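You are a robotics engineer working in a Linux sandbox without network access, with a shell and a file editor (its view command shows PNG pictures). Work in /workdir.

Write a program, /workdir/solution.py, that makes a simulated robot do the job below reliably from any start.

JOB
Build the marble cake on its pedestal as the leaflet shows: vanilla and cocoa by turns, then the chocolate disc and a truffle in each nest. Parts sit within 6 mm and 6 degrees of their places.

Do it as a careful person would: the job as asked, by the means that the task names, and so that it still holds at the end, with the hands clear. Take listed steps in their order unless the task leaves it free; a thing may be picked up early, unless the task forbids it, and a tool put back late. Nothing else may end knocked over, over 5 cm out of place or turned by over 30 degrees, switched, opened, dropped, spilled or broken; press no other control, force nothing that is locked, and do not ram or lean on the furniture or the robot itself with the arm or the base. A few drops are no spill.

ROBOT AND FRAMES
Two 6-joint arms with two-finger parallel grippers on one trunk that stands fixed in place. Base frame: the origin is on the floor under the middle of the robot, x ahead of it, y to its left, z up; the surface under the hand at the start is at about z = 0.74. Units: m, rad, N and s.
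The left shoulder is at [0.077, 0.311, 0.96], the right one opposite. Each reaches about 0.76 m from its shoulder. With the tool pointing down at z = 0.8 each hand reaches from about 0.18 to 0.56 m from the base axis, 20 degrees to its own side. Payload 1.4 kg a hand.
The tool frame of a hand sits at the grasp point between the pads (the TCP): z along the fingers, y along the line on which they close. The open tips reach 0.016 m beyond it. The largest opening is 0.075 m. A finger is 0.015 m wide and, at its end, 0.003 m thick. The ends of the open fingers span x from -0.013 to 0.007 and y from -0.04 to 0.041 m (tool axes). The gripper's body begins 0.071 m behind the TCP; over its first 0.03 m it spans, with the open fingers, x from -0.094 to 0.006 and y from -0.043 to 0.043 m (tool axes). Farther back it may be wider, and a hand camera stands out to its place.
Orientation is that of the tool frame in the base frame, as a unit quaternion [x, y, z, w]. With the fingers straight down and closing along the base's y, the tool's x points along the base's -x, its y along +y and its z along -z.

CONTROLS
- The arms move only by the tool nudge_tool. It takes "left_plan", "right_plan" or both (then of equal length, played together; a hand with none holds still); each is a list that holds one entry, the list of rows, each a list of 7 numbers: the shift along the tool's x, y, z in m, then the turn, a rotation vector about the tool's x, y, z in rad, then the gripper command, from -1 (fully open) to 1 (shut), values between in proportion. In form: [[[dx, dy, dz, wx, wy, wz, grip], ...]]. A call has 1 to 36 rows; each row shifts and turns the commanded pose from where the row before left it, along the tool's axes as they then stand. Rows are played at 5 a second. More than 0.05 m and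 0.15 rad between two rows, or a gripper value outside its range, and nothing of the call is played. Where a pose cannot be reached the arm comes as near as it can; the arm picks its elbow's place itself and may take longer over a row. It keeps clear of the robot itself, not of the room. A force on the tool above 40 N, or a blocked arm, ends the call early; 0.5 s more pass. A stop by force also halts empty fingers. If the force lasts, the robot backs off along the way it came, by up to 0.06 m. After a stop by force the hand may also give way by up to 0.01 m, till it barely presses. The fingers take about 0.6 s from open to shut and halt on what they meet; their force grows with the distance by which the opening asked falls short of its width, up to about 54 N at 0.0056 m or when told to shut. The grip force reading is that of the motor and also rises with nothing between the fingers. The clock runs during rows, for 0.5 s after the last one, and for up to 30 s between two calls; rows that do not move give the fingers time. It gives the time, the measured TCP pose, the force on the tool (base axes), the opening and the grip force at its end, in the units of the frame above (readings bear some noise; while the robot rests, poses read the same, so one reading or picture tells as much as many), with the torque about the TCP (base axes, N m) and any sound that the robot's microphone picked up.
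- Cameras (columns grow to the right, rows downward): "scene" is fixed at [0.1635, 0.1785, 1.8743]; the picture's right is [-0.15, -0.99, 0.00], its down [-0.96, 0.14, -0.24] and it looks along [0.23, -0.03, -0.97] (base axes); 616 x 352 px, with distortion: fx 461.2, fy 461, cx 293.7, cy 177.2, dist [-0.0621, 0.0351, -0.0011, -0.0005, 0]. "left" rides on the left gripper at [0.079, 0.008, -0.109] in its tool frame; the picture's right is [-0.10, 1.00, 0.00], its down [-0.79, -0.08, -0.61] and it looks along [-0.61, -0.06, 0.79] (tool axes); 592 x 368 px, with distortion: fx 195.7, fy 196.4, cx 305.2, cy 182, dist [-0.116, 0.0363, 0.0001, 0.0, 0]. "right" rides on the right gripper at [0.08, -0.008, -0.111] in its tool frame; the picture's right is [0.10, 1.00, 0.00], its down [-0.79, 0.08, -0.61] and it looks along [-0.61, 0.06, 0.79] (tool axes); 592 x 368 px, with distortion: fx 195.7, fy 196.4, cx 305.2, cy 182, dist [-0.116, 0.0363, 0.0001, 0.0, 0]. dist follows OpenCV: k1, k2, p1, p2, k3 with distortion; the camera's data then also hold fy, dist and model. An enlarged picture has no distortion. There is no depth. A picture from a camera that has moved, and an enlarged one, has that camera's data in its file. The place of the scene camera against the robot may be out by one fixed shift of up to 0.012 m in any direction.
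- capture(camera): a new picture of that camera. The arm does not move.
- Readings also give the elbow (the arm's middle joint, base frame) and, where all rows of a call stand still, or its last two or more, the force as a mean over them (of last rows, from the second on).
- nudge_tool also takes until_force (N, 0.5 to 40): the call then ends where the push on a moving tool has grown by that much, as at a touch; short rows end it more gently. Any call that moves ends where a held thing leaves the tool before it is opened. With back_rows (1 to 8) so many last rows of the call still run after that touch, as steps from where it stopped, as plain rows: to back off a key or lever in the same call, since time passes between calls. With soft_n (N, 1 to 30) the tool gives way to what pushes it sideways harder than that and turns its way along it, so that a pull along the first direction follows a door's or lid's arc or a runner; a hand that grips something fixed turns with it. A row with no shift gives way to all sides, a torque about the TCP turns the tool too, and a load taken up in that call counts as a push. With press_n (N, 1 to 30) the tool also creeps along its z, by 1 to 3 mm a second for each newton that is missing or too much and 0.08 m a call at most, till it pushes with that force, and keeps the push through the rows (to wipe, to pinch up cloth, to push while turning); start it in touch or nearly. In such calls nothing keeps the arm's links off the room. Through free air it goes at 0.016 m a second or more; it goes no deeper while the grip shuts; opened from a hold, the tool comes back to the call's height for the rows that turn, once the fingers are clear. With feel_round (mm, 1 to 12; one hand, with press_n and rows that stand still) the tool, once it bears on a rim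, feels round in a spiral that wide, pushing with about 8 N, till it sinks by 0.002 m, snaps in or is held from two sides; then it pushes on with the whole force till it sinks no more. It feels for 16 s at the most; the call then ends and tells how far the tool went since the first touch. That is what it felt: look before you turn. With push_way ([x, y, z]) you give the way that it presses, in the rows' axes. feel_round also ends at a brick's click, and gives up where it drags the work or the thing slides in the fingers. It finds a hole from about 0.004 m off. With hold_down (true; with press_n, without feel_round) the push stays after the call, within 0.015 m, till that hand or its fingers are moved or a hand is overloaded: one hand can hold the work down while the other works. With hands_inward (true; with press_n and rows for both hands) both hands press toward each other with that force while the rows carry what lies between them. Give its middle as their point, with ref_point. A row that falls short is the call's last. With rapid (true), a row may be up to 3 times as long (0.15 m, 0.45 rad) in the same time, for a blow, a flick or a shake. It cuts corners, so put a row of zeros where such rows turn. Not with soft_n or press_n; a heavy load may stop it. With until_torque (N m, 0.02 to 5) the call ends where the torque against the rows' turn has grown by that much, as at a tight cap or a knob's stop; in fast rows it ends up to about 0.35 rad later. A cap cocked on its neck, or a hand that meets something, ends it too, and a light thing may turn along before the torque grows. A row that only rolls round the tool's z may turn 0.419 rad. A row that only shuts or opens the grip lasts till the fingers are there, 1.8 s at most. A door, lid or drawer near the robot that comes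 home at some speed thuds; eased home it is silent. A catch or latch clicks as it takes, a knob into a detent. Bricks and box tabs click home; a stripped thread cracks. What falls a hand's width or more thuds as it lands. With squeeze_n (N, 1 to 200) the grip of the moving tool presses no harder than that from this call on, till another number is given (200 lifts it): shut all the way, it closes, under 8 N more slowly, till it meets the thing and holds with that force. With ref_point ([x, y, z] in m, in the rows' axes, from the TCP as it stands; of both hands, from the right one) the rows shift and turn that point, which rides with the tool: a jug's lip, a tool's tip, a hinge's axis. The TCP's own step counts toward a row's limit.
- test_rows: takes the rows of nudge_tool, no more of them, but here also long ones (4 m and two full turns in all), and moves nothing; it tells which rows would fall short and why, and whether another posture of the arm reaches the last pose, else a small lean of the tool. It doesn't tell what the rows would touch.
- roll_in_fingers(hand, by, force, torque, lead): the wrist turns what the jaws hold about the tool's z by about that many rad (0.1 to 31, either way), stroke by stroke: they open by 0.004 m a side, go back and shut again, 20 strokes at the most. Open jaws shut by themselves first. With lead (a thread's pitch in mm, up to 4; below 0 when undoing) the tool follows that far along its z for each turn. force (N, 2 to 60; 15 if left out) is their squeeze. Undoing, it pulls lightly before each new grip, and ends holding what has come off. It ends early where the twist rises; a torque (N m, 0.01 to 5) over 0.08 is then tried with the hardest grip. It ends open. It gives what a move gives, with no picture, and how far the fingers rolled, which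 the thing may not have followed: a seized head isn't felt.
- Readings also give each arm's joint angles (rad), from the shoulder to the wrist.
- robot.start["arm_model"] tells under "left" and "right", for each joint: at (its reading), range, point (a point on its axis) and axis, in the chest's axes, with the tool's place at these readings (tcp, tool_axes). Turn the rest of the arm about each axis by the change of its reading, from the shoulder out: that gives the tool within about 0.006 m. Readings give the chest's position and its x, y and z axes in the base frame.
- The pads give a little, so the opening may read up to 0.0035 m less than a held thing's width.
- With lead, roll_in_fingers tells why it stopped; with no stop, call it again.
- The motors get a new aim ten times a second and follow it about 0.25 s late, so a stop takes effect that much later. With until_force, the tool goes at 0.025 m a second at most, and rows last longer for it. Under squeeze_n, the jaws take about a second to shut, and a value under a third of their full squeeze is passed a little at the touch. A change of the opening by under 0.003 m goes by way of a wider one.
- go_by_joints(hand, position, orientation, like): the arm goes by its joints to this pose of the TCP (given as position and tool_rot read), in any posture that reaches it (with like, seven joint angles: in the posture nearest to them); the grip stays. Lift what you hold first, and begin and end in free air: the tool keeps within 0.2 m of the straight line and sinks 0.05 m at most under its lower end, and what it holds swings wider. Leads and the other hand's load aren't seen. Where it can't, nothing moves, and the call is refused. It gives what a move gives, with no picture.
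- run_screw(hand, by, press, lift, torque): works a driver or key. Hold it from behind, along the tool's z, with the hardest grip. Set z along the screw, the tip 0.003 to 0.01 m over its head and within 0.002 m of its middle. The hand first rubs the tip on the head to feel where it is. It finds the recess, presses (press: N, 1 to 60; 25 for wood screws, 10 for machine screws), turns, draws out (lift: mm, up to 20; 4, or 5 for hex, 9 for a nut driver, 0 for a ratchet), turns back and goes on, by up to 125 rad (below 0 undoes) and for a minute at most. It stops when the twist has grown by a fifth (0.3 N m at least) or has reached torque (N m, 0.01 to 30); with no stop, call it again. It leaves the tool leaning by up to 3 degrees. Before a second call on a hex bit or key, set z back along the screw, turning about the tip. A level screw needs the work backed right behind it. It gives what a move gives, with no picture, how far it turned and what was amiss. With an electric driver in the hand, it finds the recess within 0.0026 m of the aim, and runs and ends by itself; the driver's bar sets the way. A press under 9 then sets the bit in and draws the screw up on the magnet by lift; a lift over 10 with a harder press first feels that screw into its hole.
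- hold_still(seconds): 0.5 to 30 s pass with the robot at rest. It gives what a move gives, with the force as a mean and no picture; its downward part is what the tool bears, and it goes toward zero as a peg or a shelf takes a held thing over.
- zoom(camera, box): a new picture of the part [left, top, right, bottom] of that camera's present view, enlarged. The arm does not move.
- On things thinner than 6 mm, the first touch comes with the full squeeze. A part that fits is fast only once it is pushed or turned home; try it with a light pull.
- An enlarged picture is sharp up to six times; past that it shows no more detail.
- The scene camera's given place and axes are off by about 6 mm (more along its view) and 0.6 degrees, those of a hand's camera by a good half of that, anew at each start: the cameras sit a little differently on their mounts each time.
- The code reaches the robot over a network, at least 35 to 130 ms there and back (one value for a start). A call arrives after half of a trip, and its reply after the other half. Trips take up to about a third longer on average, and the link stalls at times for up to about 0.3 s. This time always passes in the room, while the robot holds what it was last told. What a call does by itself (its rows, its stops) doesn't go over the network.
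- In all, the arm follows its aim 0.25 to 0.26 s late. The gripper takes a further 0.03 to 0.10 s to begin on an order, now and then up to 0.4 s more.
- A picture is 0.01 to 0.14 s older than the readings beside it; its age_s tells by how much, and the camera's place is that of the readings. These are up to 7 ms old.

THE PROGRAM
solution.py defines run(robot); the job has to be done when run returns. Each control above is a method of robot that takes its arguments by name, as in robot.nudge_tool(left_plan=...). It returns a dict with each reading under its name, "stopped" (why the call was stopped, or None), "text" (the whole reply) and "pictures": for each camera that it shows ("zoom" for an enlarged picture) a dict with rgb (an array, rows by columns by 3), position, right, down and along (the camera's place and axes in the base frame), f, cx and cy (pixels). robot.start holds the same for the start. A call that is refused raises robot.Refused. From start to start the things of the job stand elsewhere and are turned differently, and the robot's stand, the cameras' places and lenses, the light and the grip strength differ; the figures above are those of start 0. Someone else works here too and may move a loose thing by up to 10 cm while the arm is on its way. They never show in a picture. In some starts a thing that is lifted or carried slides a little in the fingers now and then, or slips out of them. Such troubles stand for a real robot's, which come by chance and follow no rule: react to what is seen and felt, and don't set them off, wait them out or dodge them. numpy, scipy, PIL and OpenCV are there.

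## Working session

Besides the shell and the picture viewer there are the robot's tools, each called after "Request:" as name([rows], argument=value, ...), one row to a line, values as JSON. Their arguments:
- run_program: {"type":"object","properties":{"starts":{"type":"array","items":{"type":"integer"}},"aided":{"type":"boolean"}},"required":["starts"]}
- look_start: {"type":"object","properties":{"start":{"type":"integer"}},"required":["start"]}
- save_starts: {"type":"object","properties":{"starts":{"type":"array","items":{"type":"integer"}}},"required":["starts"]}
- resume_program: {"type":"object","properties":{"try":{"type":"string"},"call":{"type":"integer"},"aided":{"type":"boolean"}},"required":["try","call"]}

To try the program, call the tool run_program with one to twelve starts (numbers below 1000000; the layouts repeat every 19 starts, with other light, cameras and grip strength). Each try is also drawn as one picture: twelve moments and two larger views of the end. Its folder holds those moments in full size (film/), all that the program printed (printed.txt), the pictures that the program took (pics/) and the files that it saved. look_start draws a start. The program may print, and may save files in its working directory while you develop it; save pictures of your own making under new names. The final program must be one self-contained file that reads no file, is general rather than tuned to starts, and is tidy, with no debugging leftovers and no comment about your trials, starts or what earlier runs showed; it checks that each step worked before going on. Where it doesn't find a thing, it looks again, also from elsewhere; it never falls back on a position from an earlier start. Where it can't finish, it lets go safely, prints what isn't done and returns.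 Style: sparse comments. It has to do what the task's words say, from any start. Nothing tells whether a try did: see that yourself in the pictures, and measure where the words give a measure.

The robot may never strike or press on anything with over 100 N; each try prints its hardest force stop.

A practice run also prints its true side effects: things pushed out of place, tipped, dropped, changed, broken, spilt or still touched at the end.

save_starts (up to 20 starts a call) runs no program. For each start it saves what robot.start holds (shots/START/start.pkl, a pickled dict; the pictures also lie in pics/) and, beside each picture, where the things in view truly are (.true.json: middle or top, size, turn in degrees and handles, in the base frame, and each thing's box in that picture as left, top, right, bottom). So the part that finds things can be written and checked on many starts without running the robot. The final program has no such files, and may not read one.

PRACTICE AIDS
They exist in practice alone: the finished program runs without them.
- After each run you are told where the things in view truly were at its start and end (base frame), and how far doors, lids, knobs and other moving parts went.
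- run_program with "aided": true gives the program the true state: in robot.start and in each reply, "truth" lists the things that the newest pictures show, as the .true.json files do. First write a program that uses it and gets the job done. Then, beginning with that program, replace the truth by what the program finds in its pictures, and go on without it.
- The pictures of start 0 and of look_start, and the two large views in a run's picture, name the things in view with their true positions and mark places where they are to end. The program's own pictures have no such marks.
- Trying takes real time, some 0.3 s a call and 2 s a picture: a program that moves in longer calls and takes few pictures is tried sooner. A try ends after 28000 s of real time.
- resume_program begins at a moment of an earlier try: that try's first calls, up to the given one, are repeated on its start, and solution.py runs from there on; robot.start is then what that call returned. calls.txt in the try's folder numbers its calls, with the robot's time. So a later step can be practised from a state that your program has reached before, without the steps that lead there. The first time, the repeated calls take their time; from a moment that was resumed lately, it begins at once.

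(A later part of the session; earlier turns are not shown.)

View /workdir/my/a.png

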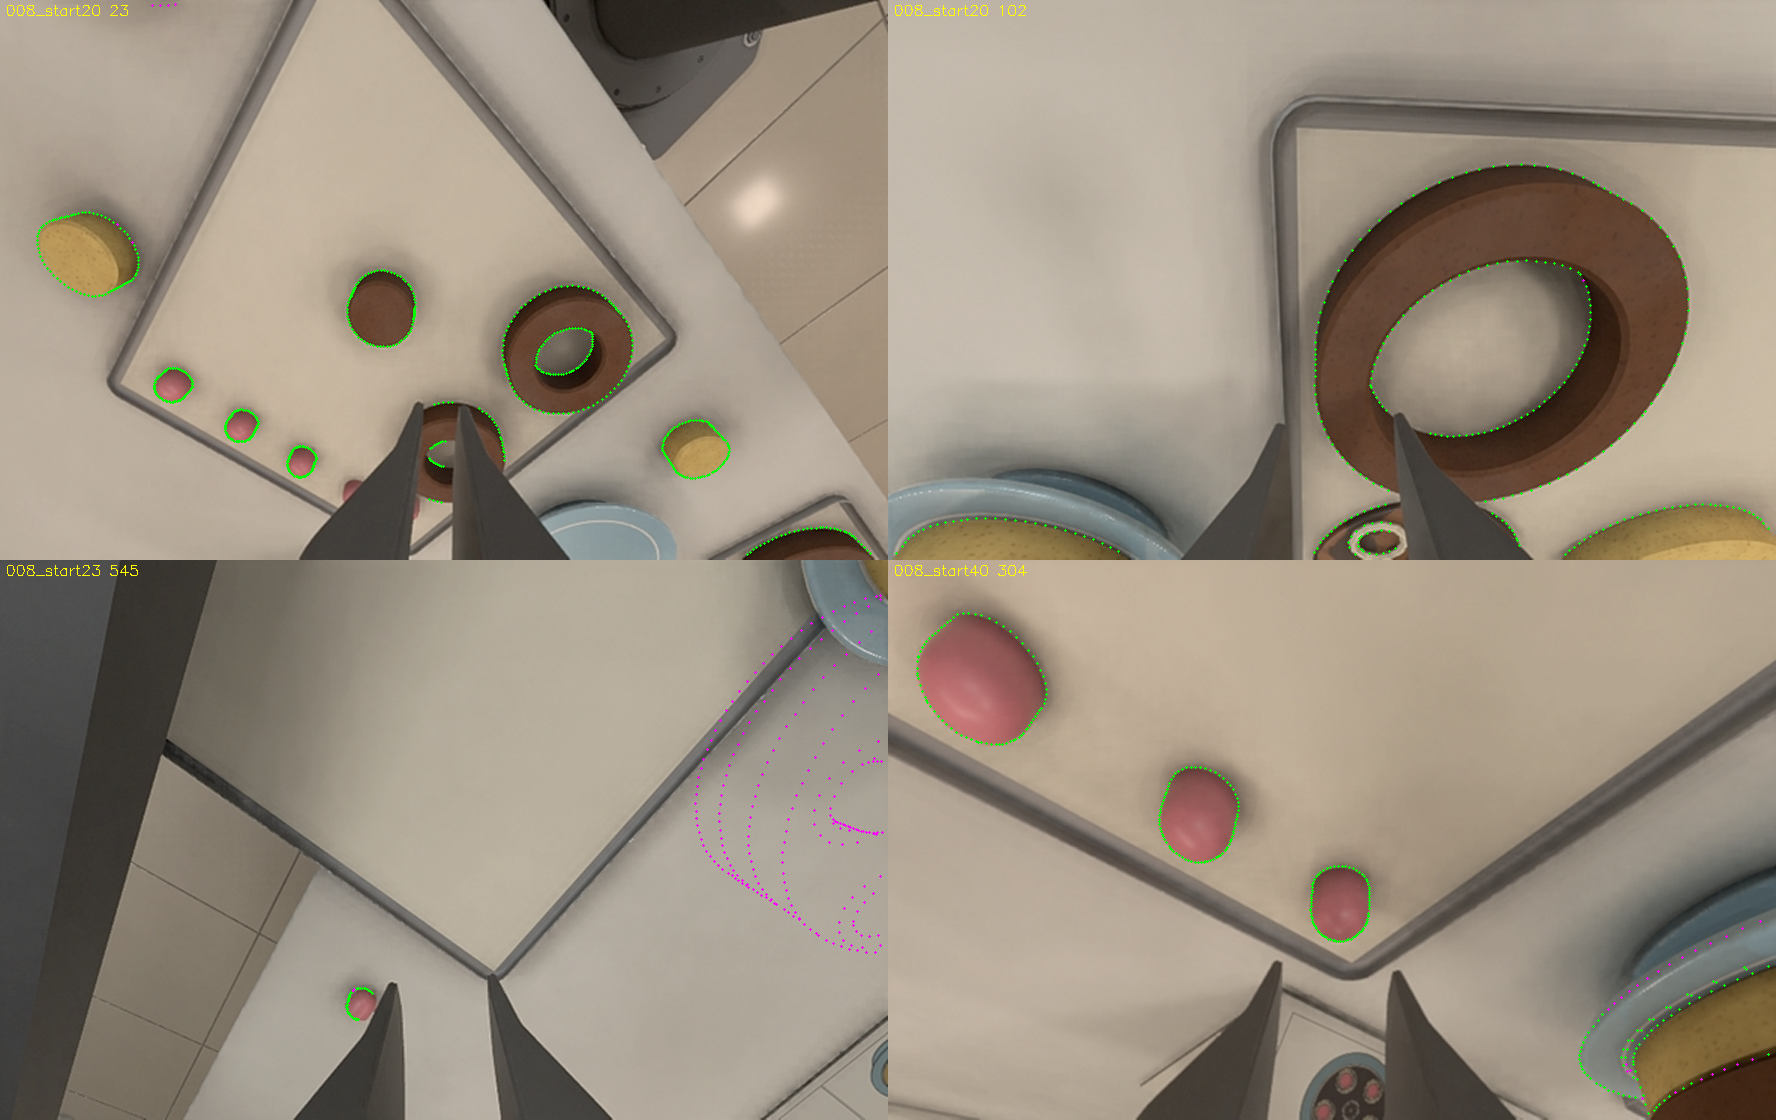

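```bash
cd /workdir; ls; cat mk.sh; wc -l src/*; cat src/1_geo.py src/2_vis.py
```

```text
__pycache__
cake.py
cakedev.py
mk.sh
my
pics
runs
shots
solution.py
src
start0
cd /workdir; cat src/[1-9]_*.py > cake.py; cat cake.py src/dev.py > cakedev.py
cat > solution.py <<'F'
import os, sys
os.environ['OPENBLAS_NUM_THREADS']='1'
sys.path.insert(0,'/workdir')
from cakedev import run
F
python -c "import cakedev"
  236 src/1_geo.py
  171 src/2_vis.py
  227 src/3_arm.py
  214 src/4_world.py
  304 src/5_job.py
   78 src/dev.py
 1230 total
"""Builds the marble cake with the left hand; the right hand passes on what lies out of its reach.

The hand cameras follow the outline of every part, and one Kalman filter holds the places of
the parts together with the errors of both arms' readings.
"""
import itertools
from collections import namedtuple

import cv2
import numpy as np
from numpy.linalg import inv, norm
from scipy.spatial.transform import Rotation

TABLE = 0.74
DOWN = np.diag([-1.0, 1.0, -1.0])
UP = np.array([0.0, 0.0, 1.0])
PLAIN, VANILLA, COCOA, MARBLED, PINK, BLUE, BLACK = range(7)
COLOUR_NAMES = ("plain", "vanilla", "cocoa", "chocolate", "pink", "blue", "black")


class Setback(Exception):
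    """A step did not work out and may be tried again."""


# Geometry. A twist is a shift of a frame's origin followed by a rotation vector, in base axes.

def rot(vector):
    return cv2.Rodrigues(np.array(vector, float))[0]


def rx(angle):
    return rot([angle, 0, 0])


def ry(angle):
    return rot([0, angle, 0])


def rz(angle):
    return rot([0, 0, angle])


def pose(axes=np.eye(3), origin=(0, 0, 0)):
    frame = np.eye(4)
    frame[:3, :3], frame[:3, 3] = axes, origin
    return frame


def apply(frame, points):
    return np.asarray(points) @ frame[:3, :3].T + frame[:3, 3]


def unit(vectors):
    return vectors / (norm(vectors, axis=-1, keepdims=True) + 1e-12)


def twist(goal, start):
    turn = Rotation.from_matrix(goal[:3, :3] @ start[:3, :3].T).as_rotvec()
    return np.r_[goal[:3, 3] - start[:3, 3], turn]


def shifted(frame, by):
    return pose(rot(by[3:]) @ frame[:3, :3], frame[:3, 3] + by[:3])


def raised(frame, height):
    return pose(frame[:3, :3], frame[:3, 3] + height * UP)


def carried(lever):
    """Maps a twist to the twist of a point that rides along at that lever."""
    matrix = np.eye(6)
    matrix[:3, 3:] = [[0, lever[2], -lever[1]], [-lever[2], 0, lever[0]], [lever[1], -lever[0], 0]]
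    return matrix


def lean(frame):
    return np.arccos(np.clip(frame[2, 2], -1, 1))


def leaning(axis):
    """The shortest rotation that takes the vertical to that axis."""
    return rot(unit(np.cross(UP, axis)) * np.arccos(np.clip(axis[2], -1, 1)))


def apart(a, b):
    return norm(a[:2, 3] - b[:2, 3])


def ramp(value, zero, one):
    return np.clip((value - zero) / (one - zero), 0, 1)


# Shapes. A thing's frame lies in the middle of its underside.

class Solid:
    """A closed (radius, height) profile in mm, turned about an upright axis."""

    def __init__(self, profile, count, plain=False, at=(0, 0, 0)):
        self.corners = np.array(profile) / 1000
        self.sides = np.roll(self.corners, -1, 0) - self.corners
        self.normals = unit(self.sides[:, ::-1] * [1, -1])
        self.count, self.plain, self.at = count, plain, np.array(at)
        radii, heights = self.corners.T
        self.middle = UP * (heights.min() + heights.max()) / 2
        self.bound = np.hypot(radii, heights - self.middle[2]).max()

    def contour(self, eye):
        """Points where the surface turns away from the eye, and the way outward at each."""
        eye = eye - self.at
        away, bearing = max(np.hypot(*eye[:2]), 1e-9), np.arctan2(eye[1], eye[0])
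        (r, z), (nr, nz) = self.corners.T, self.normals.T
        angles = np.arange(self.count) * 2 * np.pi / self.count
        facing = nr * (away * np.cos(angles - bearing)[:, None] - r) + nz * (eye[2] - z) > 0
        i, k = np.nonzero((facing != np.roll(facing, 1, 1)) & (r > 0))
        out = np.c_[np.cos(angles[i]), np.sin(angles[i])]
        points = np.c_[out * r[k, None], z[k]]
        normals = unit(np.cross(np.c_[-out[:, 1], out[:, 0], 0 * k], points - eye))
        mean = (self.normals + np.roll(self.normals, 1, 0))[k]
        normals *= np.sign(np.sum(normals * np.c_[out * mean[:, :1], mean[:, 1]], 1))[:, None]
        rows = [np.c_[points, normals]]
        spacing = 2 * np.pi * r.max() / self.count
        for k in np.nonzero((abs(nr) > 1e-6) & (r + self.sides[:, 0] / 2 > 0))[0]:
            cosine = (r[k] - nz[k] * (eye[2] - z[k]) / nr[k]) / away
            count = round(norm(self.sides[k]) / spacing) if abs(cosine) < 1 else 0
            for j, sign in itertools.product(range(count), (1, -1)):
                radius, height = self.corners[k] + self.sides[k] * (j + 0.5) / count
                angle = bearing + sign * np.arccos(cosine)
                c, s = np.cos(angle), np.sin(angle)
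                rows.append([radius * c, radius * s, height, nr[k] * c, nr[k] * s, nz[k]])
        rows = np.vstack(rows)
        return rows[:, :3] + self.at, rows[:, 3:]

    def cast(self, eye, rays):
        """Distance along each ray to the surface."""
        eye = eye - self.at
        depths = np.full(len(rays), np.inf)
        middle = self.middle - eye
        near = middle @ middle - (rays @ middle) ** 2 < self.bound ** 2
        if not near.any():
            return depths
        flat, rise = rays[near, :2], rays[near, 2:]
        a, b, c = np.sum(flat ** 2, 1)[:, None], flat @ eye[:2, None], eye[:2] @ eye[:2]
        (r, z), (dr, dz) = self.corners.T, self.sides.T
        with np.errstate(all="ignore"):
            to_plane = (z - eye[2]) / rise
            on_plane = (np.sqrt(a * to_plane ** 2 + 2 * b * to_plane + c) - r) / dr
            p, q = r + dr / dz * (eye[2] - z), dr / dz * rise
            a, b, c = a - q * q, b - p * q, c - p * p
            to_cone = (-b - np.sign(dz) * np.sqrt(b * b - a * c)) / a
            depth = np.where(dz == 0, to_plane, to_cone)
            share = np.where(dz == 0, on_plane, (eye[2] + to_cone * rise - z) / dz)
        hit = (share >= 0) & (share <= 1) & (depth > 0)
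        depths[near] = np.where(hit, depth, np.inf).min(1)
        return depths


def ring(hole, radius, count):
    inner = [(hole + 2.2, 28), (hole, 25.8), (hole, 1.7), (hole + 1.7, 0)] if hole else [(0, 28), (0, 0)]
    return Solid([(radius - 1.7, 0), (radius, 1.7), (radius, 25.8), (radius - 2.2, 28)] + inner, count)


class Kind:
    """A sort of thing: its look, its bulk as tubes (hole, radius, height) and how it is handled.

    It is pinched over a width at a distance from its axis, with the fingertips at a height
    and the pads bearing a depth above them. Its seat in the cake may have a rim.
    """

    def __init__(self, name, solids, tubes, pinch=(0, 0, 0, 0), rim=0):
        self.name, self.solids, self.tubes = name, solids, np.array(tubes) / 1000
        self.hole, self.radius, self.height = self.tubes[0]
        self.top = self.tubes[:, 2].max()
        self.width, self.off_axis, self.tips, self.depth = np.array(pinch) / 1000
        self.rim = rim / 1000


NESTS = [rz(k * 2 * np.pi / 5) @ [0.046, 0, 0] for k in range(5)]
NEST_PROFILE = [(13.2, 7), (16.1, 7), (17.3, 8.4), (16.1, 10.3), (13.2, 10.3), (12, 8.4)]
DISC_PROFILE = [(0, 0), (65.5, 0), (66, 1), (66, 3.8), (64.8, 5), (12.5, 5), (12.5, 19), (9, 27), (0, 35)]
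DOME_PROFILE = [(10.6 * np.cos(a), 11 + 11.3 * np.sin(a)) for a in np.arange(8) * np.pi / 16]

PEDESTAL = Kind("pedestal", [Solid([(0, 30), (60, 30), (81, 35), (84, 38.5), (83, 40), (0, 40)], 120),
                             Solid([(65.8, 40), (67.3, 40), (67.3, 40.1), (65.8, 40.1)], 48, True)],
                [(0, 84, 40)])
LARGE = Kind("large ring", [ring(44.5, 65, 96)], [(44.5, 65, 28)], (21, 54.75, 11, 13))
SMALL = Kind("small ring", [ring(22.8, 43, 72)], [(23, 43, 28)], (20.5, 33, 18, 7), 28)
CORE = Kind("core", [ring(0, 21.4, 60)], [(0, 21.4, 28)], (42.5, 0, 18, 5), 28)
DISC = Kind("disc", [Solid(DISC_PROFILE, 96)] + [Solid(NEST_PROFILE, 20, True, at) for at in NESTS],
            [(0, 66, 10.4), (0, 12.5, 35)], (26, 0, 10, 4))
TRUFFLE = Kind("truffle", [Solid([(0, 0), (10.6, 0), *DOME_PROFILE, (0, 22.3)], 48)],
               [(0, 10.6, 22.3)], (21, 0, 5, 3), 5.4)

RECIPE = [(LARGE, VANILLA), (SMALL, COCOA), (CORE, VANILLA),
          (LARGE, COCOA), (SMALL, VANILLA), (CORE, COCOA),
          (LARGE, VANILLA), (SMALL, COCOA), (CORE, VANILLA),
          (DISC, MARBLED)] + [(TRUFFLE, PINK)] * len(NESTS)


class Thing:
    def __init__(self, kind, colour):
        self.kind, self.colour = kind, colour
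        self.pose = self.last_pose = self.slot = None

    def forget(self):
        self.pose, self.last_pose = None, self.pose

    def __str__(self):
        return f"{self.kind.name} ({COLOUR_NAMES[self.colour]})"


# Sections of a finger in the tool frame: z, the span in x, the span in y beyond the pad.
FINGER = [(0.016, (-0.008, 0.0057), (0, 0.003)), (-0.011, (-0.030, 0.006), (0, 0.008)),
          (-0.055, (-0.070, 0.006), (0.002, 0.022)), (-0.067, (-0.094, 0.006), (0.002, 0.022))]
FINGER_EDGE = np.array([(-36, 1, -19), (-7.9, 0, 16), (5.7, 0, 16), (5.8, 2.7, 16),
                        (5.85, 7.5, -11.3), (6.2, 15.8, -32)]) / 1000
BODY = np.array(list(itertools.product(np.linspace(-0.094, 0.006, 5), np.linspace(-0.06, 0.06, 5),
                                       (-0.068, -0.13))))
CAMERA = np.array(list(itertools.product((0.04, 0.075, 0.11), (-0.024, 0, 0.024), (-0.105, -0.14))))


def finger_pieces(opening):
    """Pairs of neighbouring sections of both fingers, four corners each."""
    for sign in (-1, 1):
        cuts = np.array([[(x, sign * (opening / 2 + y), z) for x in xs for y in ys] for z, xs, ys in FINGER])
        yield from zip(cuts, cuts[1:])


def hand_points(opening):
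    points = [BODY, CAMERA]
    for (low, high), share in itertools.product(finger_pieces(opening), (0, 0.25, 0.5, 0.75)):
        cut = low + share * (high - low)
        points += [cut, (cut[:2] + cut[2:]) / 2]
    return np.vstack(points)


# Seeing.

WIDE, CLOSE = [130, 0, 480, 218], [195, 85, 415, 222]
Outline = namedtuple("Outline", "points normals inner outer")
Match = namedtuple("Match", "step prior cov share count")


def white_level(rgb):
    """The colour that the light grey table has in this camera."""
    pixels = rgb[::3, ::3].reshape(-1, 3) + 1.0
    hues = np.log(pixels[:, :2] / pixels[:, 1:])
    bright = (pixels[:, 1] > np.median(pixels[:, 1])) & (pixels.max(1) < 250)
    hue = np.array([0.08, 0.08])
    for width in (0.25, 0.12, 0.06, 0.06):
        off = norm(hues - hue, axis=1)
        grey = bright & (off <= max(width, np.percentile(off[bright], 10)))
        hue = np.median(hues[grey], 0)
    return np.median(pixels[grey, 1]) * np.exp([hue[0], 0, -hue[1]])


def likeness(pixels, colour):
    """From 0 to 1, how well white-balanced pixels fit a colour."""
    logs = np.log(pixels + 0.02)
    red, yellow, level = logs[..., 0] - logs[..., 1], logs[..., 1] - logs[..., 2], pixels[..., 1]
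    if colour == VANILLA:
        return ramp(yellow, 0.22, 0.42) * ramp(yellow - 1.3 * red, 0, 0.15)
    if colour == COCOA:
        brown = ramp(1.3 * red - yellow, -0.05, 0.1) * ramp(yellow / np.maximum(red, 0.1), 0, 0.2)
        return ramp(red, 0.14, 0.28) * brown * ramp(level, 0.6, 0.45)
    if colour == MARBLED:
        return np.maximum(likeness(pixels, COCOA), ramp(level, 0.42, 0.3))
    if colour == PINK:
        return ramp(red, 0.22, 0.42) * ramp(yellow, 0.1, 0) * ramp(pixels[..., 0], 0.25, 0.4)
    if colour == BLUE:
        return ramp(-red - yellow, 0.12, 0.28)
    return ramp(pixels.max(-1), 0.5, 0.4) * ramp(np.hypot(red, yellow), 0.25, 0.15)


def alike(a, b):
    return np.where(a == MARBLED, COCOA, a) == np.where(b == MARBLED, COCOA, b)


def camera_pose(picture):
    left, _, right = np.linalg.svd(np.transpose([picture["right"], picture["down"], picture["along"]]))
    return pose(left @ right, picture["position"])


def cast(things, eye, rays):
    """Depth, colour and index of the thing that each ray meets first."""
    depth, colour, owner = np.full(len(rays), np.inf), np.full(len(rays), PLAIN), np.full(len(rays), -1)
    for i, thing in enumerate(things):
        axes = thing.pose[:3, :3]
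        local_eye, local_rays = (eye - thing.pose[:3, 3]) @ axes, rays @ axes
        for solid in thing.kind.solids:
            hit = solid.cast(local_eye, local_rays)
            first = hit < depth
            depth[first], owner[first] = hit[first], i
            colour[first] = PLAIN if solid.plain else thing.colour
    return depth, colour, owner


class View:
    """An enlarged picture of a hand camera."""

    def __init__(self, picture, white, frame):
        self.image = (picture["rgb"] / white).astype(np.float32)
        self.focal, self.centre = picture["f"], np.array([picture["cx"], picture["cy"]]) - 0.5
        self.pose = frame
        self.hidden = np.ones(self.image.shape[:2], np.uint8)
        self.hidden[3:-3, 3:-3] = 0

    @property
    def eye(self):
        return self.pose[:3, 3]

    def project(self, points):
        local = (points - self.eye) @ self.pose[:3, :3]
        return self.centre + self.focal * local[..., :2] / np.maximum(local[..., 2:], 0.005)

    def hide(self, points, margin):
        hull = cv2.convexHull(np.round(self.project(points)).astype(np.int32))
        cv2.fillConvexPoly(self.hidden, hull, 1)
        cv2.polylines(self.hidden, [hull], True, 1, int(2 * margin * self.focal) + 1)

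    def shows(self, points):
        pixels = np.clip(np.round(self.project(points)), 0, np.array(self.hidden.shape[::-1]) - 1).astype(int)
        return self.hidden[pixels[..., 1], pixels[..., 0]] == 0

    def sample(self, pixels):
        return cv2.remap(self.image, pixels.astype(np.float32), None, cv2.INTER_LINEAR,
                         borderMode=cv2.BORDER_REPLICATE)

    def outline(self, thing, frame, others):
        """The colour edges that the thing would show in that pose."""
        trial = Thing(thing.kind, thing.colour)
        trial.pose = frame
        contours = [solid.contour(apply(inv(frame), self.eye)) for solid in thing.kind.solids]
        points, normals = (np.vstack(column) for column in zip(*contours))
        points, normals = apply(frame, points), normals @ frame[:3, :3].T
        shown = self.shows(points)
        points, normals, n = points[shown], normals[shown], shown.sum()
        rays = unit(np.vstack([points - 3e-4 * normals, points + 3e-4 * normals]) - self.eye)
        depth, colour, owner = cast([trial] + [other for other in others if other is not thing], self.eye, rays)
        free = depth[n:] > norm(points - self.eye, axis=1) - 0.002
        keep = (owner[:n] == 0) & free & ~alike(colour[:n], colour[n:])
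        return Outline(points[keep], normals[keep], colour[:n][keep], colour[n:][keep])

    def finger_outline(self, tool, opening):
        points, ways = [], []
        counts = (20, 6, 2, 16, 12) if opening > 0.03 else (0, 0, 2, 16, 12)
        for sign in (-1, 1):
            corners = apply(tool, (FINGER_EDGE + [0, opening / 2, 0]) * [1, sign, 1])
            for a, b, count in zip(corners, corners[1:], counts):
                points += [a + (b - a) * (i + 1) / (count + 1) for i in range(count)]
                ways += [sign * (b - a)] * count
        points = np.array(points)
        normals = unit(np.cross(ways, points - self.eye))
        return Outline(points, normals, np.full(len(points), BLACK), np.full(len(points), PLAIN))

    def edges(self, outline, reach):
        """For each outline point: the offset of its edge, a pixel's size there and whether it was found."""
        pixels = self.project(outline.points)
        across = (self.project(outline.points + 1e-4 * outline.normals) - pixels) / 1e-4
        size = 1 / norm(across, axis=1)
        half = int(np.clip(reach / np.median(size), 2, 60)) + 5
        steps = np.arange(-half, half + 1)
        strips = self.sample(pixels[:, None] + steps[:, None] * unit(across)[:, None])
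        inside = np.zeros(strips.shape[:2], np.float32)
        key = np.where(outline.inner != PLAIN, outline.inner, outline.outer)
        for colour in np.unique(key):
            inside[key == colour] = likeness(strips[key == colour], colour)
        inside[outline.inner == PLAIN] *= -1
        fall = cv2.filter2D(inside, -1, np.array([[0.25, 0.45, 0.3, 0, -0.3, -0.45, -0.25]]))
        slope = norm(np.gradient(strips, axis=1), axis=2)
        score = np.maximum(fall, 0) * np.sqrt(slope) * (1 - 0.4 * (steps / half) ** 2)
        rows, best = np.arange(len(pixels)), score[:, 4:-4].argmax(1) + 4
        found = fall[rows, best] > 0.3
        best += np.argmax([slope[rows, best + d] for d in (-1, 0, 1)], 0) - 1
        before, peak, after = (slope[rows, best + d] for d in (-1, 0, 1))
        fraction = np.clip((before - after) / np.minimum(before - 2 * peak + after, -1e-6) / 2, -0.7, 0.7)
        return (steps[best] + fraction) * size, size, found

    def fit(self, outline_at, start, prior, radius):
        """The twist from start that lays an outline on its edges, with the share of them that agree."""
        spread = np.sqrt(np.diag(prior))
        reach = np.clip(3 * max(*spread[:3], *(radius * spread[3:5])), 0.002, min(radius, 0.025))
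        known = np.zeros((7, 7))
        known[:6, :6], known[6, 6] = inv(prior), 1.5e-4 ** -2  # the seventh unknown widens the outline
        step = np.zeros(6)
        for _ in range(7):
            frame = shifted(start, step)
            outline = outline_at(frame)
            if len(outline.points) < 12:
                return Match(step, prior, prior, 0.0, 0)
            offsets, size, found = self.edges(outline, reach)
            levers = np.cross(outline.points - frame[:3, 3], outline.normals)
            slopes = np.c_[outline.normals, levers, np.ones(len(size))]
            change = np.zeros(7)
            for scale in (1, 0.6, 0.35, 0.2, 0.2):
                misfit = (offsets - slopes @ change) / np.maximum(scale * reach, 0.8 * size)
                weights = found / ((1 + misfit ** 2) * 2 * np.hypot(size, 3e-4)) ** 2
                information = slopes.T @ (slopes * weights[:, None]) + known
                change = np.linalg.solve(information, slopes.T @ (weights * offsets) - known[:, :6] @ step)
            step = twist(shifted(frame, change[:6]), start)
            if reach <= 0.002 and abs(slopes @ change).max() < 0.001:
                break
            reach = max(reach / 2, 0.002)
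        agree = found & (abs(offsets - slopes @ change) < 1.2 * size + 4e-4)
        return Match(step, prior, inv(information)[:6, :6], agree.mean(), len(agree))
```

```bash
cd /workdir; cat src/3_arm.py src/4_world.py
```

```text
# Moving.

# For each joint: how far it stops short of its command, its shortest slip, and its link's play.
SLACK = np.array([6, 20, 15, 13, 13, 14]) / 1000
SLIP = np.array([2.5, 6, 4, 7, 7, 7]) / 1000
PLAY = np.array([2.7, 1.7, 0.3, 1.2, 2.5, 1.7]) / 1000
# Spread of the reading errors: joint zeros, tool twist, base twist, sag and a part that drifts.
DRIFT = np.repeat([0.0005, 0.002], 3)
ARM_ERRORS = np.r_[0.015, 0.015, 0.015, 0.045, 0.025, 0.015, 0.002, 0.002, 0.002, 0.008, 0.008, 0.06,
                   0.008, 0.004, 0.004, 0.005, 0.015, 0.005, 0.025, 0.035, 0.05, DRIFT]


class Chain:
    """An arm as its motors read it: swing, shoulder, elbow, wrist pitch, wrist sway and roll."""

    JOINTS = [0, 1, 3, 4, 5, 6]

    def __init__(self, start, side):
        model = start["arm_model"][side]
        points = np.array(model["point"])[self.JOINTS] + start["chest position"]
        axes = np.array(model["axis"])[self.JOINTS]
        tool = pose(np.transpose(model["tool_axes"]), np.add(model["tcp"], start["chest position"]))
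        wrist = points[5] + axes[5] * ((points[4] - points[5]) @ axes[5])
        self.base = np.r_[points[0, :2], points[1, 2]]
        self.links = norm(np.diff([self.base, *points[1:4], wrist], axis=0), axis=1)
        self.wrist = apply(inv(tool), wrist)
        q = self.joints(tool)
        signs = np.sign(np.sum(axes * self.forward(q)[1][3:].T, 1))
        travel = (np.array(model["range"]).T - model["at"])[:, self.JOINTS]
        self.low, self.high = np.sort(q + signs * travel, 0) + [[0.04], [-0.04]]
        self.low[2] = 0.45

    def joints(self, tool):
        offset, upper, fore, hand = self.links
        x, y, z = apply(tool, self.wrist) - self.base
        swing = np.arctan2(y, x)
        m = rz(-swing) @ tool[:3, :3] @ DOWN
        pitch, sway, roll = np.arctan2(m[0, 2], m[2, 2]), -np.arcsin(m[1, 2]), np.arctan2(m[1, 0], m[1, 1])
        out, up = np.hypot(x, y) - offset + hand * np.sin(pitch), z + hand * np.cos(pitch)
        elbow = np.arccos(np.clip((out ** 2 + up ** 2 - upper ** 2 - fore ** 2) / (2 * upper * fore), -1, 0.9))
        shoulder = np.arctan2(out, up) - np.arctan2(fore * np.sin(elbow), upper + fore * np.cos(elbow))
        return np.array([swing, shoulder, elbow, pitch - shoulder - elbow, sway, roll])

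    def forward(self, q):
        """The tool's pose and its twist for a turn of each joint."""
        swing, pitch = rz(q[0]), q[1:4].sum()
        angles = np.array([np.pi / 2, q[1], q[1] + q[2], pitch + np.pi])
        links = np.outer(self.links * np.sin(angles), swing[:, 0]) + np.outer(self.links * np.cos(angles), UP)
        points = self.base + np.cumsum(links, 0)
        pitched = swing @ ry(pitch)
        axes = pitched @ rx(q[4]) @ rz(q[5]) @ DOWN
        tcp = points[3] - axes @ self.wrist
        hinges = np.array([UP, swing[:, 1], swing[:, 1], swing[:, 1], pitched[:, 0], -axes[:, 2]])
        levers = tcp - np.array([self.base, *points, points[3]])
        return pose(axes, tcp), np.hstack([np.cross(hinges, levers), hinges]).T

    def room(self, q):
        """How far the joints are from their nearest limit."""
        return min((q - self.low).min(), (self.high - q).min())


class Arm:
    def __init__(self, robot, side):
        self.robot, self.side = robot, side
        self.chain = Chain(robot.start, side)
        self.errors = np.zeros(len(ARM_ERRORS))
        self.slack = np.array([SLACK, SLACK])
        self.slot = self.held = self.hold = self.hold_cov = None
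        self.gap = self.opening = 0.075
        self.aim = self.reading(robot.start)
        self.aim_known = False
        self.q = self.q_seen = self.chain.joints(self.aim)
        picture = robot.start["pictures"][side]
        self.white = white_level(picture["rgb"])
        self.mount = self.given_mount = inv(self.aim) @ camera_pose(picture)

    def reading(self, reply):
        axes = Rotation.from_quat(reply[self.side + "_tool_rot"]).as_matrix()
        return pose(axes, reply[self.side + "_position"])

    def note(self, reply):
        self.q = self.chain.joints(self.reading(reply))
        self.opening = reply[self.side + "_opening"]

    def error_model(self, q):
        """The pose that is read at q, and the tool's twist for each reading error."""
        read, joints = self.chain.forward(q)
        upper, fore = self.chain.links[1:3] * np.sin([q[1], q[1] + q[2]])
        hand = -0.065 * np.sin(q[1:4].sum())
        sag = joints[:, 1:4] * [1.5 * upper + fore + hand, fore + hand, hand]
        tool, base = np.kron(np.eye(2), read[:3, :3]), carried(read[:3, 3] - self.chain.base)
        return read, np.hstack([joints, tool, base, sag, np.eye(6)])

    def tool_at(self, q):
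        read, effects = self.error_model(q)
        return shifted(read, effects @ self.errors)

    def solve(self, tool):
        q = self.chain.joints(tool)
        for _ in range(2):
            q = self.chain.joints(shifted(tool, -self.error_model(q)[1] @ self.errors))
        return q

    @property
    def lead(self):
        return self.chain.joints(self.aim) - self.q

    @property
    def links(self):
        return self.q - PLAY * np.clip(self.lead / SLACK, -1, 1)

    @property
    def tool(self):
        return self.tool_at(self.links)

    def picture(self, box):
        picture = self.robot.zoom(camera=self.side, box=box)["pictures"]["zoom"]
        self.q = self.chain.joints(camera_pose(picture) @ inv(self.given_mount))
        return View(picture, self.white, self.mount)

    def calibrate(self):
        """Finds the camera's place on the hand from the edges of the fingers."""
        cov = np.diag(np.square([0.002, 0.002, 0.005, 0.004, 0.004, 0.004]))
        to_tool = carried(-self.mount[:3, 3]) @ np.kron(np.eye(2), self.mount[:3, :3])
        cov = to_tool @ cov @ to_tool.T
        for gap in (0.075, 0.045, 0.012):
            self.set_gap(gap)
            view = self.picture(CLOSE)
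            match = view.fit(lambda tool: view.finger_outline(tool, gap), np.eye(4), cov, 0.005)
            if match.share > 0.5:
                self.mount, cov = inv(shifted(np.eye(4), match.step)) @ self.mount, match.cov

    def take_aim(self):
        """Makes the commanded pose known by giving it outright; the hand must be in free air."""
        self.aim = self.chain.forward(np.clip(self.q, self.chain.low, self.chain.high))[0]
        self.note(self.robot.go_by_joints(hand=self.side, position=self.aim[:3, 3].tolist(),
                                          orientation=Rotation.from_matrix(self.aim[:3, :3]).as_quat().tolist()))
        self.aim_known = True

    def play(self, aims, **options):
        for first in range(0, len(aims), 36):
            rows = []
            for aim in aims[first:first + 36]:
                rows.append([*twist(inv(self.aim) @ aim, np.eye(4)).tolist(), float(1 - self.gap / 0.0375)])
                self.aim = aim
            reply = self.robot.nudge_tool(**{self.side + "_plan": [rows]}, **options)
            self.note(reply)
            if reply["stopped"] or "out of reach" in reply["text"]:
                self.aim, self.aim_known = self.reading(reply), False
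                raise Setback(f"the {self.side} arm stopped: {reply['stopped'] or 'out of reach'}")

    def set_gap(self, gap, **options):
        self.gap = min(gap, 0.075)
        self.play([self.aim] * 3, **options)

    def drive(self, waypoints):
        """Takes the links through the waypoints, each joint's command leading by its friction."""
        joints, before, q = np.arange(6), self.q, self.links
        lead = np.clip(self.lead, -0.5 * self.slack[0], 0.5 * self.slack[1]) + self.q - q
        commands, moved = [self.chain.joints(self.aim)], np.zeros(6)
        for target in waypoints:
            way = np.sign(target - q) * (abs(target - q) > 1e-4)
            moved = np.where(way, way, moved)
            lead = np.where(way, way * (self.slack[(way > 0) * 1, joints] + PLAY), lead)
            if len(commands) == 1 and len(waypoints) > 1:
                commands.append(q + lead * np.where(way, 0.8, 1))
            commands.append(target + lead)
            q = target
        commands, aims = np.clip(commands, self.chain.low, self.chain.high), []
        for a, b in zip(commands, commands[1:]):
            step = twist(self.chain.forward(b)[0], self.chain.forward(a)[0])
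            count = int(max(norm(step[:3]) / 0.04, norm(step[3:]) / 0.13, abs(b - a).max() / 0.15)) + 1
            aims += [self.chain.forward(a + (b - a) * (i + 1) / count)[0] for i in range(count)]
        self.play(aims + aims[-1:])
        for j in np.nonzero(moved)[0]:
            slack = self.slack[int(moved[j] > 0)]
            stuck = abs(self.q[j] - before[j]) < SLIP[j] / 3
            slack[j] += SLIP[j] / 4 if stuck else 0.6 * (self.lead[j] * moved[j] - slack[j])
        self.slack = np.clip(self.slack, SLACK / 5, 1.5 * SLACK + 0.006)

    def glide(self, tool, stride=0.01):
        """A short straight move."""
        start = self.tool
        way = twist(tool, start)
        count = int(max(norm(way[:3]) / stride, norm(way[3:]) / 0.08)) + 1
        self.drive([self.solve(shifted(start, way * (i + 1) / count)) for i in range(count)])

    def adjust(self, point, goal, tolerance):
        """Steps a frame that rides on the tool to the goal, by the joints that add the least scatter."""
        q, tool = self.links, self.tool
        error = twist(goal, tool @ point)
        slopes = carried(tool[:3, :3] @ point[:3, 3]) @ self.chain.forward(q)[1] / tolerance[:, None]

        def turns(used, wanted):
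            chosen = slopes * used
            return np.linalg.solve(chosen.T @ chosen + 25 * np.eye(6), chosen.T @ wanted)

        def plan(used):
            step = turns(used, error / tolerance)
            for _ in range(2):
                short = used & (abs(step) < SLIP)
                step, used = np.where(short, np.sign(step) * SLIP, step), used & ~short
                step += turns(used, error / tolerance - slopes @ step)
            return step

        def expected_miss(step):
            scatter = SLIP * np.where(abs(step) < 1.5 * SLIP, 0.4, 0.3) * (step != 0)
            return np.sum((error / tolerance - slopes @ step) ** 2) + np.sum((slopes * scatter) ** 2) + 25 * step @ step

        subsets = np.array(list(itertools.product((False, True), repeat=6)))[1:]
        step = min(map(plan, subsets), key=expected_miss)
        rest = twist(goal, self.tool_at(q + step) @ point)
        step += turns(abs(step) > SLIP, rest / tolerance)
        count = int(norm(error[:3]) / 0.005) + 1
        self.drive([q + step * (i + 1) / count for i in range(count)])

    def within(self, point, goal, tolerance):
        error = twist(goal, self.tool @ point) / tolerance
        return max(norm(error[:2]), abs(error[2]), norm(error[3:5]), abs(error[5])) < 1

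    def settle(self, point, goal, tolerance, tries):
        for done in range(tries):
            if self.within(point, goal, tolerance * (1 + 0.06 * done)):
                break
            self.adjust(point, goal, tolerance)


# Knowing where things are. Spreads are standard deviations of a twist.

def spread(across, height, tilt, turn):
    return np.diag(np.square([across, across, height, tilt, tilt, turn]))


SHAPE_ERROR = spread(0.0003, 0.0003, 0.005, 0.005)
STILL = spread(0.00015, 0.00005, 0.0005, 0.001)
NUDGED = spread(0.006, 0.001, 0.02, 0.1)
ON_TABLE = spread(0.02, 0.002, 0.004, 0.1)
CELL = 0.002
GRID = np.stack(np.meshgrid(np.arange(0.16, 0.70, CELL), np.arange(-0.56, 0.84, CELL), [TABLE],
                            indexing="ij"), -1)[:, :, 0]


def merit(match):
    return match.share - match.step @ inv(match.prior) @ match.step / 150


class World:
    def __init__(self, arms):
        self.arms = arms
        self.pedestal = Thing(PEDESTAL, BLUE)
        self.parts = [Thing(*entry) for entry in RECIPE]
        self.things = sorted([self.pedestal] + self.parts, key=lambda thing: -thing.kind.radius)
        self.built = []
        self.ground = np.full(GRID.shape[:2], np.nan)  # contrast of the bare surface: high on a tray's rim
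        variances = []
        for member in [*arms, *self.things]:
            own = ARM_ERRORS ** 2 if member in arms else np.zeros(6)
            member.slot = slice(len(variances), len(variances) + len(own))
            variances += list(own)
        self.cov = np.diag(variances)

    @property
    def known(self):
        return [thing for thing in self.things if thing.pose is not None]

    @property
    def standing(self):
        return [thing for thing in self.known if all(arm.held is not thing for arm in self.arms)]

    def put(self, thing, frame, cov):
        thing.pose = frame
        self.cov[thing.slot] = self.cov[:, thing.slot] = 0
        self.cov[thing.slot, thing.slot] = cov

    def doubt(self, things):
        for thing in things:
            self.cov[thing.slot, thing.slot] += spread(0.001, 0, 0, 0.02)

    def relation(self, arm, thing):
        """How the filter's unknowns move the thing in the arm's picture."""
        rows = np.zeros((6, len(self.cov)))
        rows[:, arm.slot] = -carried(thing.pose[:3, 3] - arm.tool[:3, 3]) @ arm.error_model(arm.q)[1]
        rows[:, thing.slot] = np.eye(6)
        return rows

    def measure(self, arm, view, thing, extra):
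        rows = self.relation(arm, thing)
        blur = max(1, norm(thing.pose[:3, 3] - view.eye) / 0.18) ** 2
        prior = rows @ self.cov @ rows.T + blur * SHAPE_ERROR + extra
        return view.fit(lambda frame: view.outline(thing, frame, self.known), thing.pose, prior, thing.kind.radius)

    def accept(self, arm, view, thing, match, extra):
        self.cov[thing.slot, thing.slot] += extra
        gain = self.cov @ self.relation(arm, thing).T @ inv(match.prior)
        self.cov -= gain @ (match.prior - match.cov) @ gain.T
        self.cov = (self.cov + self.cov.T) / 2
        change = gain @ match.step
        for other in self.arms:
            other.errors += change[other.slot]
        for other in self.standing:
            other.pose = shifted(other.pose, change[other.slot])
        self.ride(arm, view)

    @staticmethod
    def ride(arm, view):
        view.pose = arm.tool @ arm.mount
        if arm.held:
            arm.held.pose = arm.tool @ arm.hold

    def look(self, arm, box):
        view = arm.picture(box)
        for block in [BODY, *(np.vstack(piece) for piece in finger_pieces(arm.opening))]:
            view.hide(block, 0.015)
        self.let_drift(arm)
        self.ride(arm, view)
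        if arm.held:
            self.follow_held(arm, view)
        for thing in self.standing:
            self.follow(arm, view, thing)
        if box is WIDE:
            self.discover(arm, view)
            self.map_ground(view)
        return view

    def let_drift(self, arm):
        kept = 0.9 * np.exp(-norm(arm.q - arm.q_seen) / 0.3)
        drift = slice(arm.slot.stop - 6, arm.slot.stop)
        self.cov[drift] *= kept
        self.cov[:, drift] *= kept
        self.cov[drift, drift] += np.diag((1 - kept ** 2) * DRIFT ** 2)
        self.cov[arm.slot, arm.slot] += np.diag((1 - kept) * (0.01 * ARM_ERRORS) ** 2)
        arm.errors[-6:] *= kept
        arm.q_seen = arm.q

    def follow(self, arm, view, thing):
        """Refines a thing's place, or forgets it if the picture shows that it has gone."""
        if norm(thing.pose[:3, 3] - view.eye) > 0.5:
            return
        extra, match = STILL, self.measure(arm, view, thing, STILL)
        shown = match.count / thing.kind.solids[0].count
        if shown < 0.3:
            return
        if merit(match) < 0.75:
            again = self.measure(arm, view, thing, NUDGED)
            if merit(again) > max(merit(match) + 0.12, 0.6):
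                extra, match = NUDGED, again
        if merit(match) > 0.45:
            self.accept(arm, view, thing, match, extra)
        elif shown > 0.5 and thing not in self.built:
            thing.forget()

    def follow_held(self, arm, view):
        part, axes = arm.held, np.kron(np.eye(2), arm.tool[:3, :3])
        from_fingers = axes @ carried(arm.hold[:3, 3] - [0, 0, 0.01])
        matches = []
        for slide, turn in ((0.0004, 0.01), (0.005, 0.15)):
            extra = np.diag(np.square([slide, slide / 4, slide, turn / 3, turn, turn / 3]))
            prior = axes @ arm.hold_cov @ axes.T + from_fingers @ extra @ from_fingers.T
            matches.append(view.fit(lambda frame: view.outline(part, frame, self.known),
                                    part.pose, prior, part.kind.radius))
            if merit(matches[-1]) > 0.8:
                break
        match = max(matches, key=merit)
        if merit(match) > 0.45:
            arm.hold = inv(arm.tool) @ shifted(part.pose, match.step)
            arm.hold_cov = axes.T @ match.cov @ axes
            self.ride(arm, view)

    @staticmethod
    def patch(view):
        """The cells of the table that the camera sees steeply enough."""
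        near = norm(GRID[..., :2] - view.eye[:2], axis=-1) < 1.3 * (view.eye[2] - TABLE)
        return np.ix_(near.any(1), near.any(0))

    def sightings(self, view, thing):
        """Places on the table where the thing's colour shows in its shape and nothing known explains it."""
        kind, cells = thing.kind, GRID[self.patch(view)]
        points = cells + UP * (0.003 + kind.height * (1 if kind is PEDESTAL else 0.5))
        shown = view.shows(points).astype(np.float32)
        colour = likeness(view.sample(view.project(points)), thing.colour) * shown
        coloured = colour > 0
        colour[coloured] *= ~alike(cast(self.known, view.eye, unit(points[coloured] - view.eye))[1], thing.colour)
        half = int(kind.radius / CELL) + 6
        radii = CELL * np.hypot(*np.mgrid[-half:half + 1, -half:half + 1])
        body = (radii >= kind.hole) & (radii <= kind.radius)
        around = ~body & (radii < half * CELL)

        def mean(mask):
            total, weight = (cv2.filter2D(layer.astype(np.float32), -1, mask / mask.sum(),
                                          borderType=cv2.BORDER_CONSTANT) for layer in (colour, shown))
            return total / np.maximum(weight, 0.7)

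        score = mean(body) - 0.7 * mean(around)
        for _ in range(3):
            peak = np.unravel_index(score.argmax(), score.shape)
            if score[peak] < 0.35:
                return
            yield cells[peak] + UP * (0 if kind is PEDESTAL else 0.003)
            score[norm(cells - cells[peak], axis=-1) < 1.5 * kind.radius] = 0

    def discover(self, arm, view):
        absent = set()
        for thing in self.things:
            if thing.pose is None and (thing.kind, thing.colour) not in absent:
                if not any(self.identify(arm, view, thing, place) for place in self.sightings(view, thing)):
                    absent.add((thing.kind, thing.colour))

    def identify(self, arm, view, thing, place):
        for turn in np.arange(6 if thing.kind is DISC else 1) * np.pi / 15:
            self.put(thing, pose(rz(turn), place), ON_TABLE)
            match = self.measure(arm, view, thing, STILL)
            if merit(match) > 0.7 and match.count > 0.6 * thing.kind.solids[0].count:
                self.accept(arm, view, thing, match, STILL)
                return True
        thing.pose = None
        return False

    def map_ground(self, view):
        circle = np.array([rz(angle)[0] for angle in np.arange(24) * np.pi / 12])
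        for thing in self.known:
            rims = [circle * radius + UP * z for _, radius, height in thing.kind.tubes for z in (0, height)]
            view.hide(apply(thing.pose, np.vstack(rims)), 0.005)
        patch = self.patch(view)
        points = GRID[patch] + 0.007 * UP
        level = np.log(view.sample(view.project(points)).mean(-1) + 0.1)
        contrast = cv2.morphologyEx(level, cv2.MORPH_GRADIENT, np.ones((3, 3), np.uint8))
        shown = cv2.erode(view.shows(points).astype(np.uint8), None) > 0
        self.ground[patch] = np.where(shown, contrast, self.ground[patch])

    def gaps(self, points, skip=None):
        """Distance from the points to each tube of the standing things, and to the robot's base plate."""
        gaps = [np.maximum(points[:, 0] - 0.175, points[:, 2] - 0.875).min()]
        for thing in self.standing:
            if thing is not skip:
                local = (points - thing.pose[:3, 3]) @ thing.pose[:3, :3]
                radii = np.hypot(local[:, 0], local[:, 1])
                gaps += [np.maximum(np.maximum(radii - radius, hole - radii if hole else -1), local[:, 2] - height).min()
                         for hole, radius, height in thing.kind.tubes]
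        return np.array(gaps)
```

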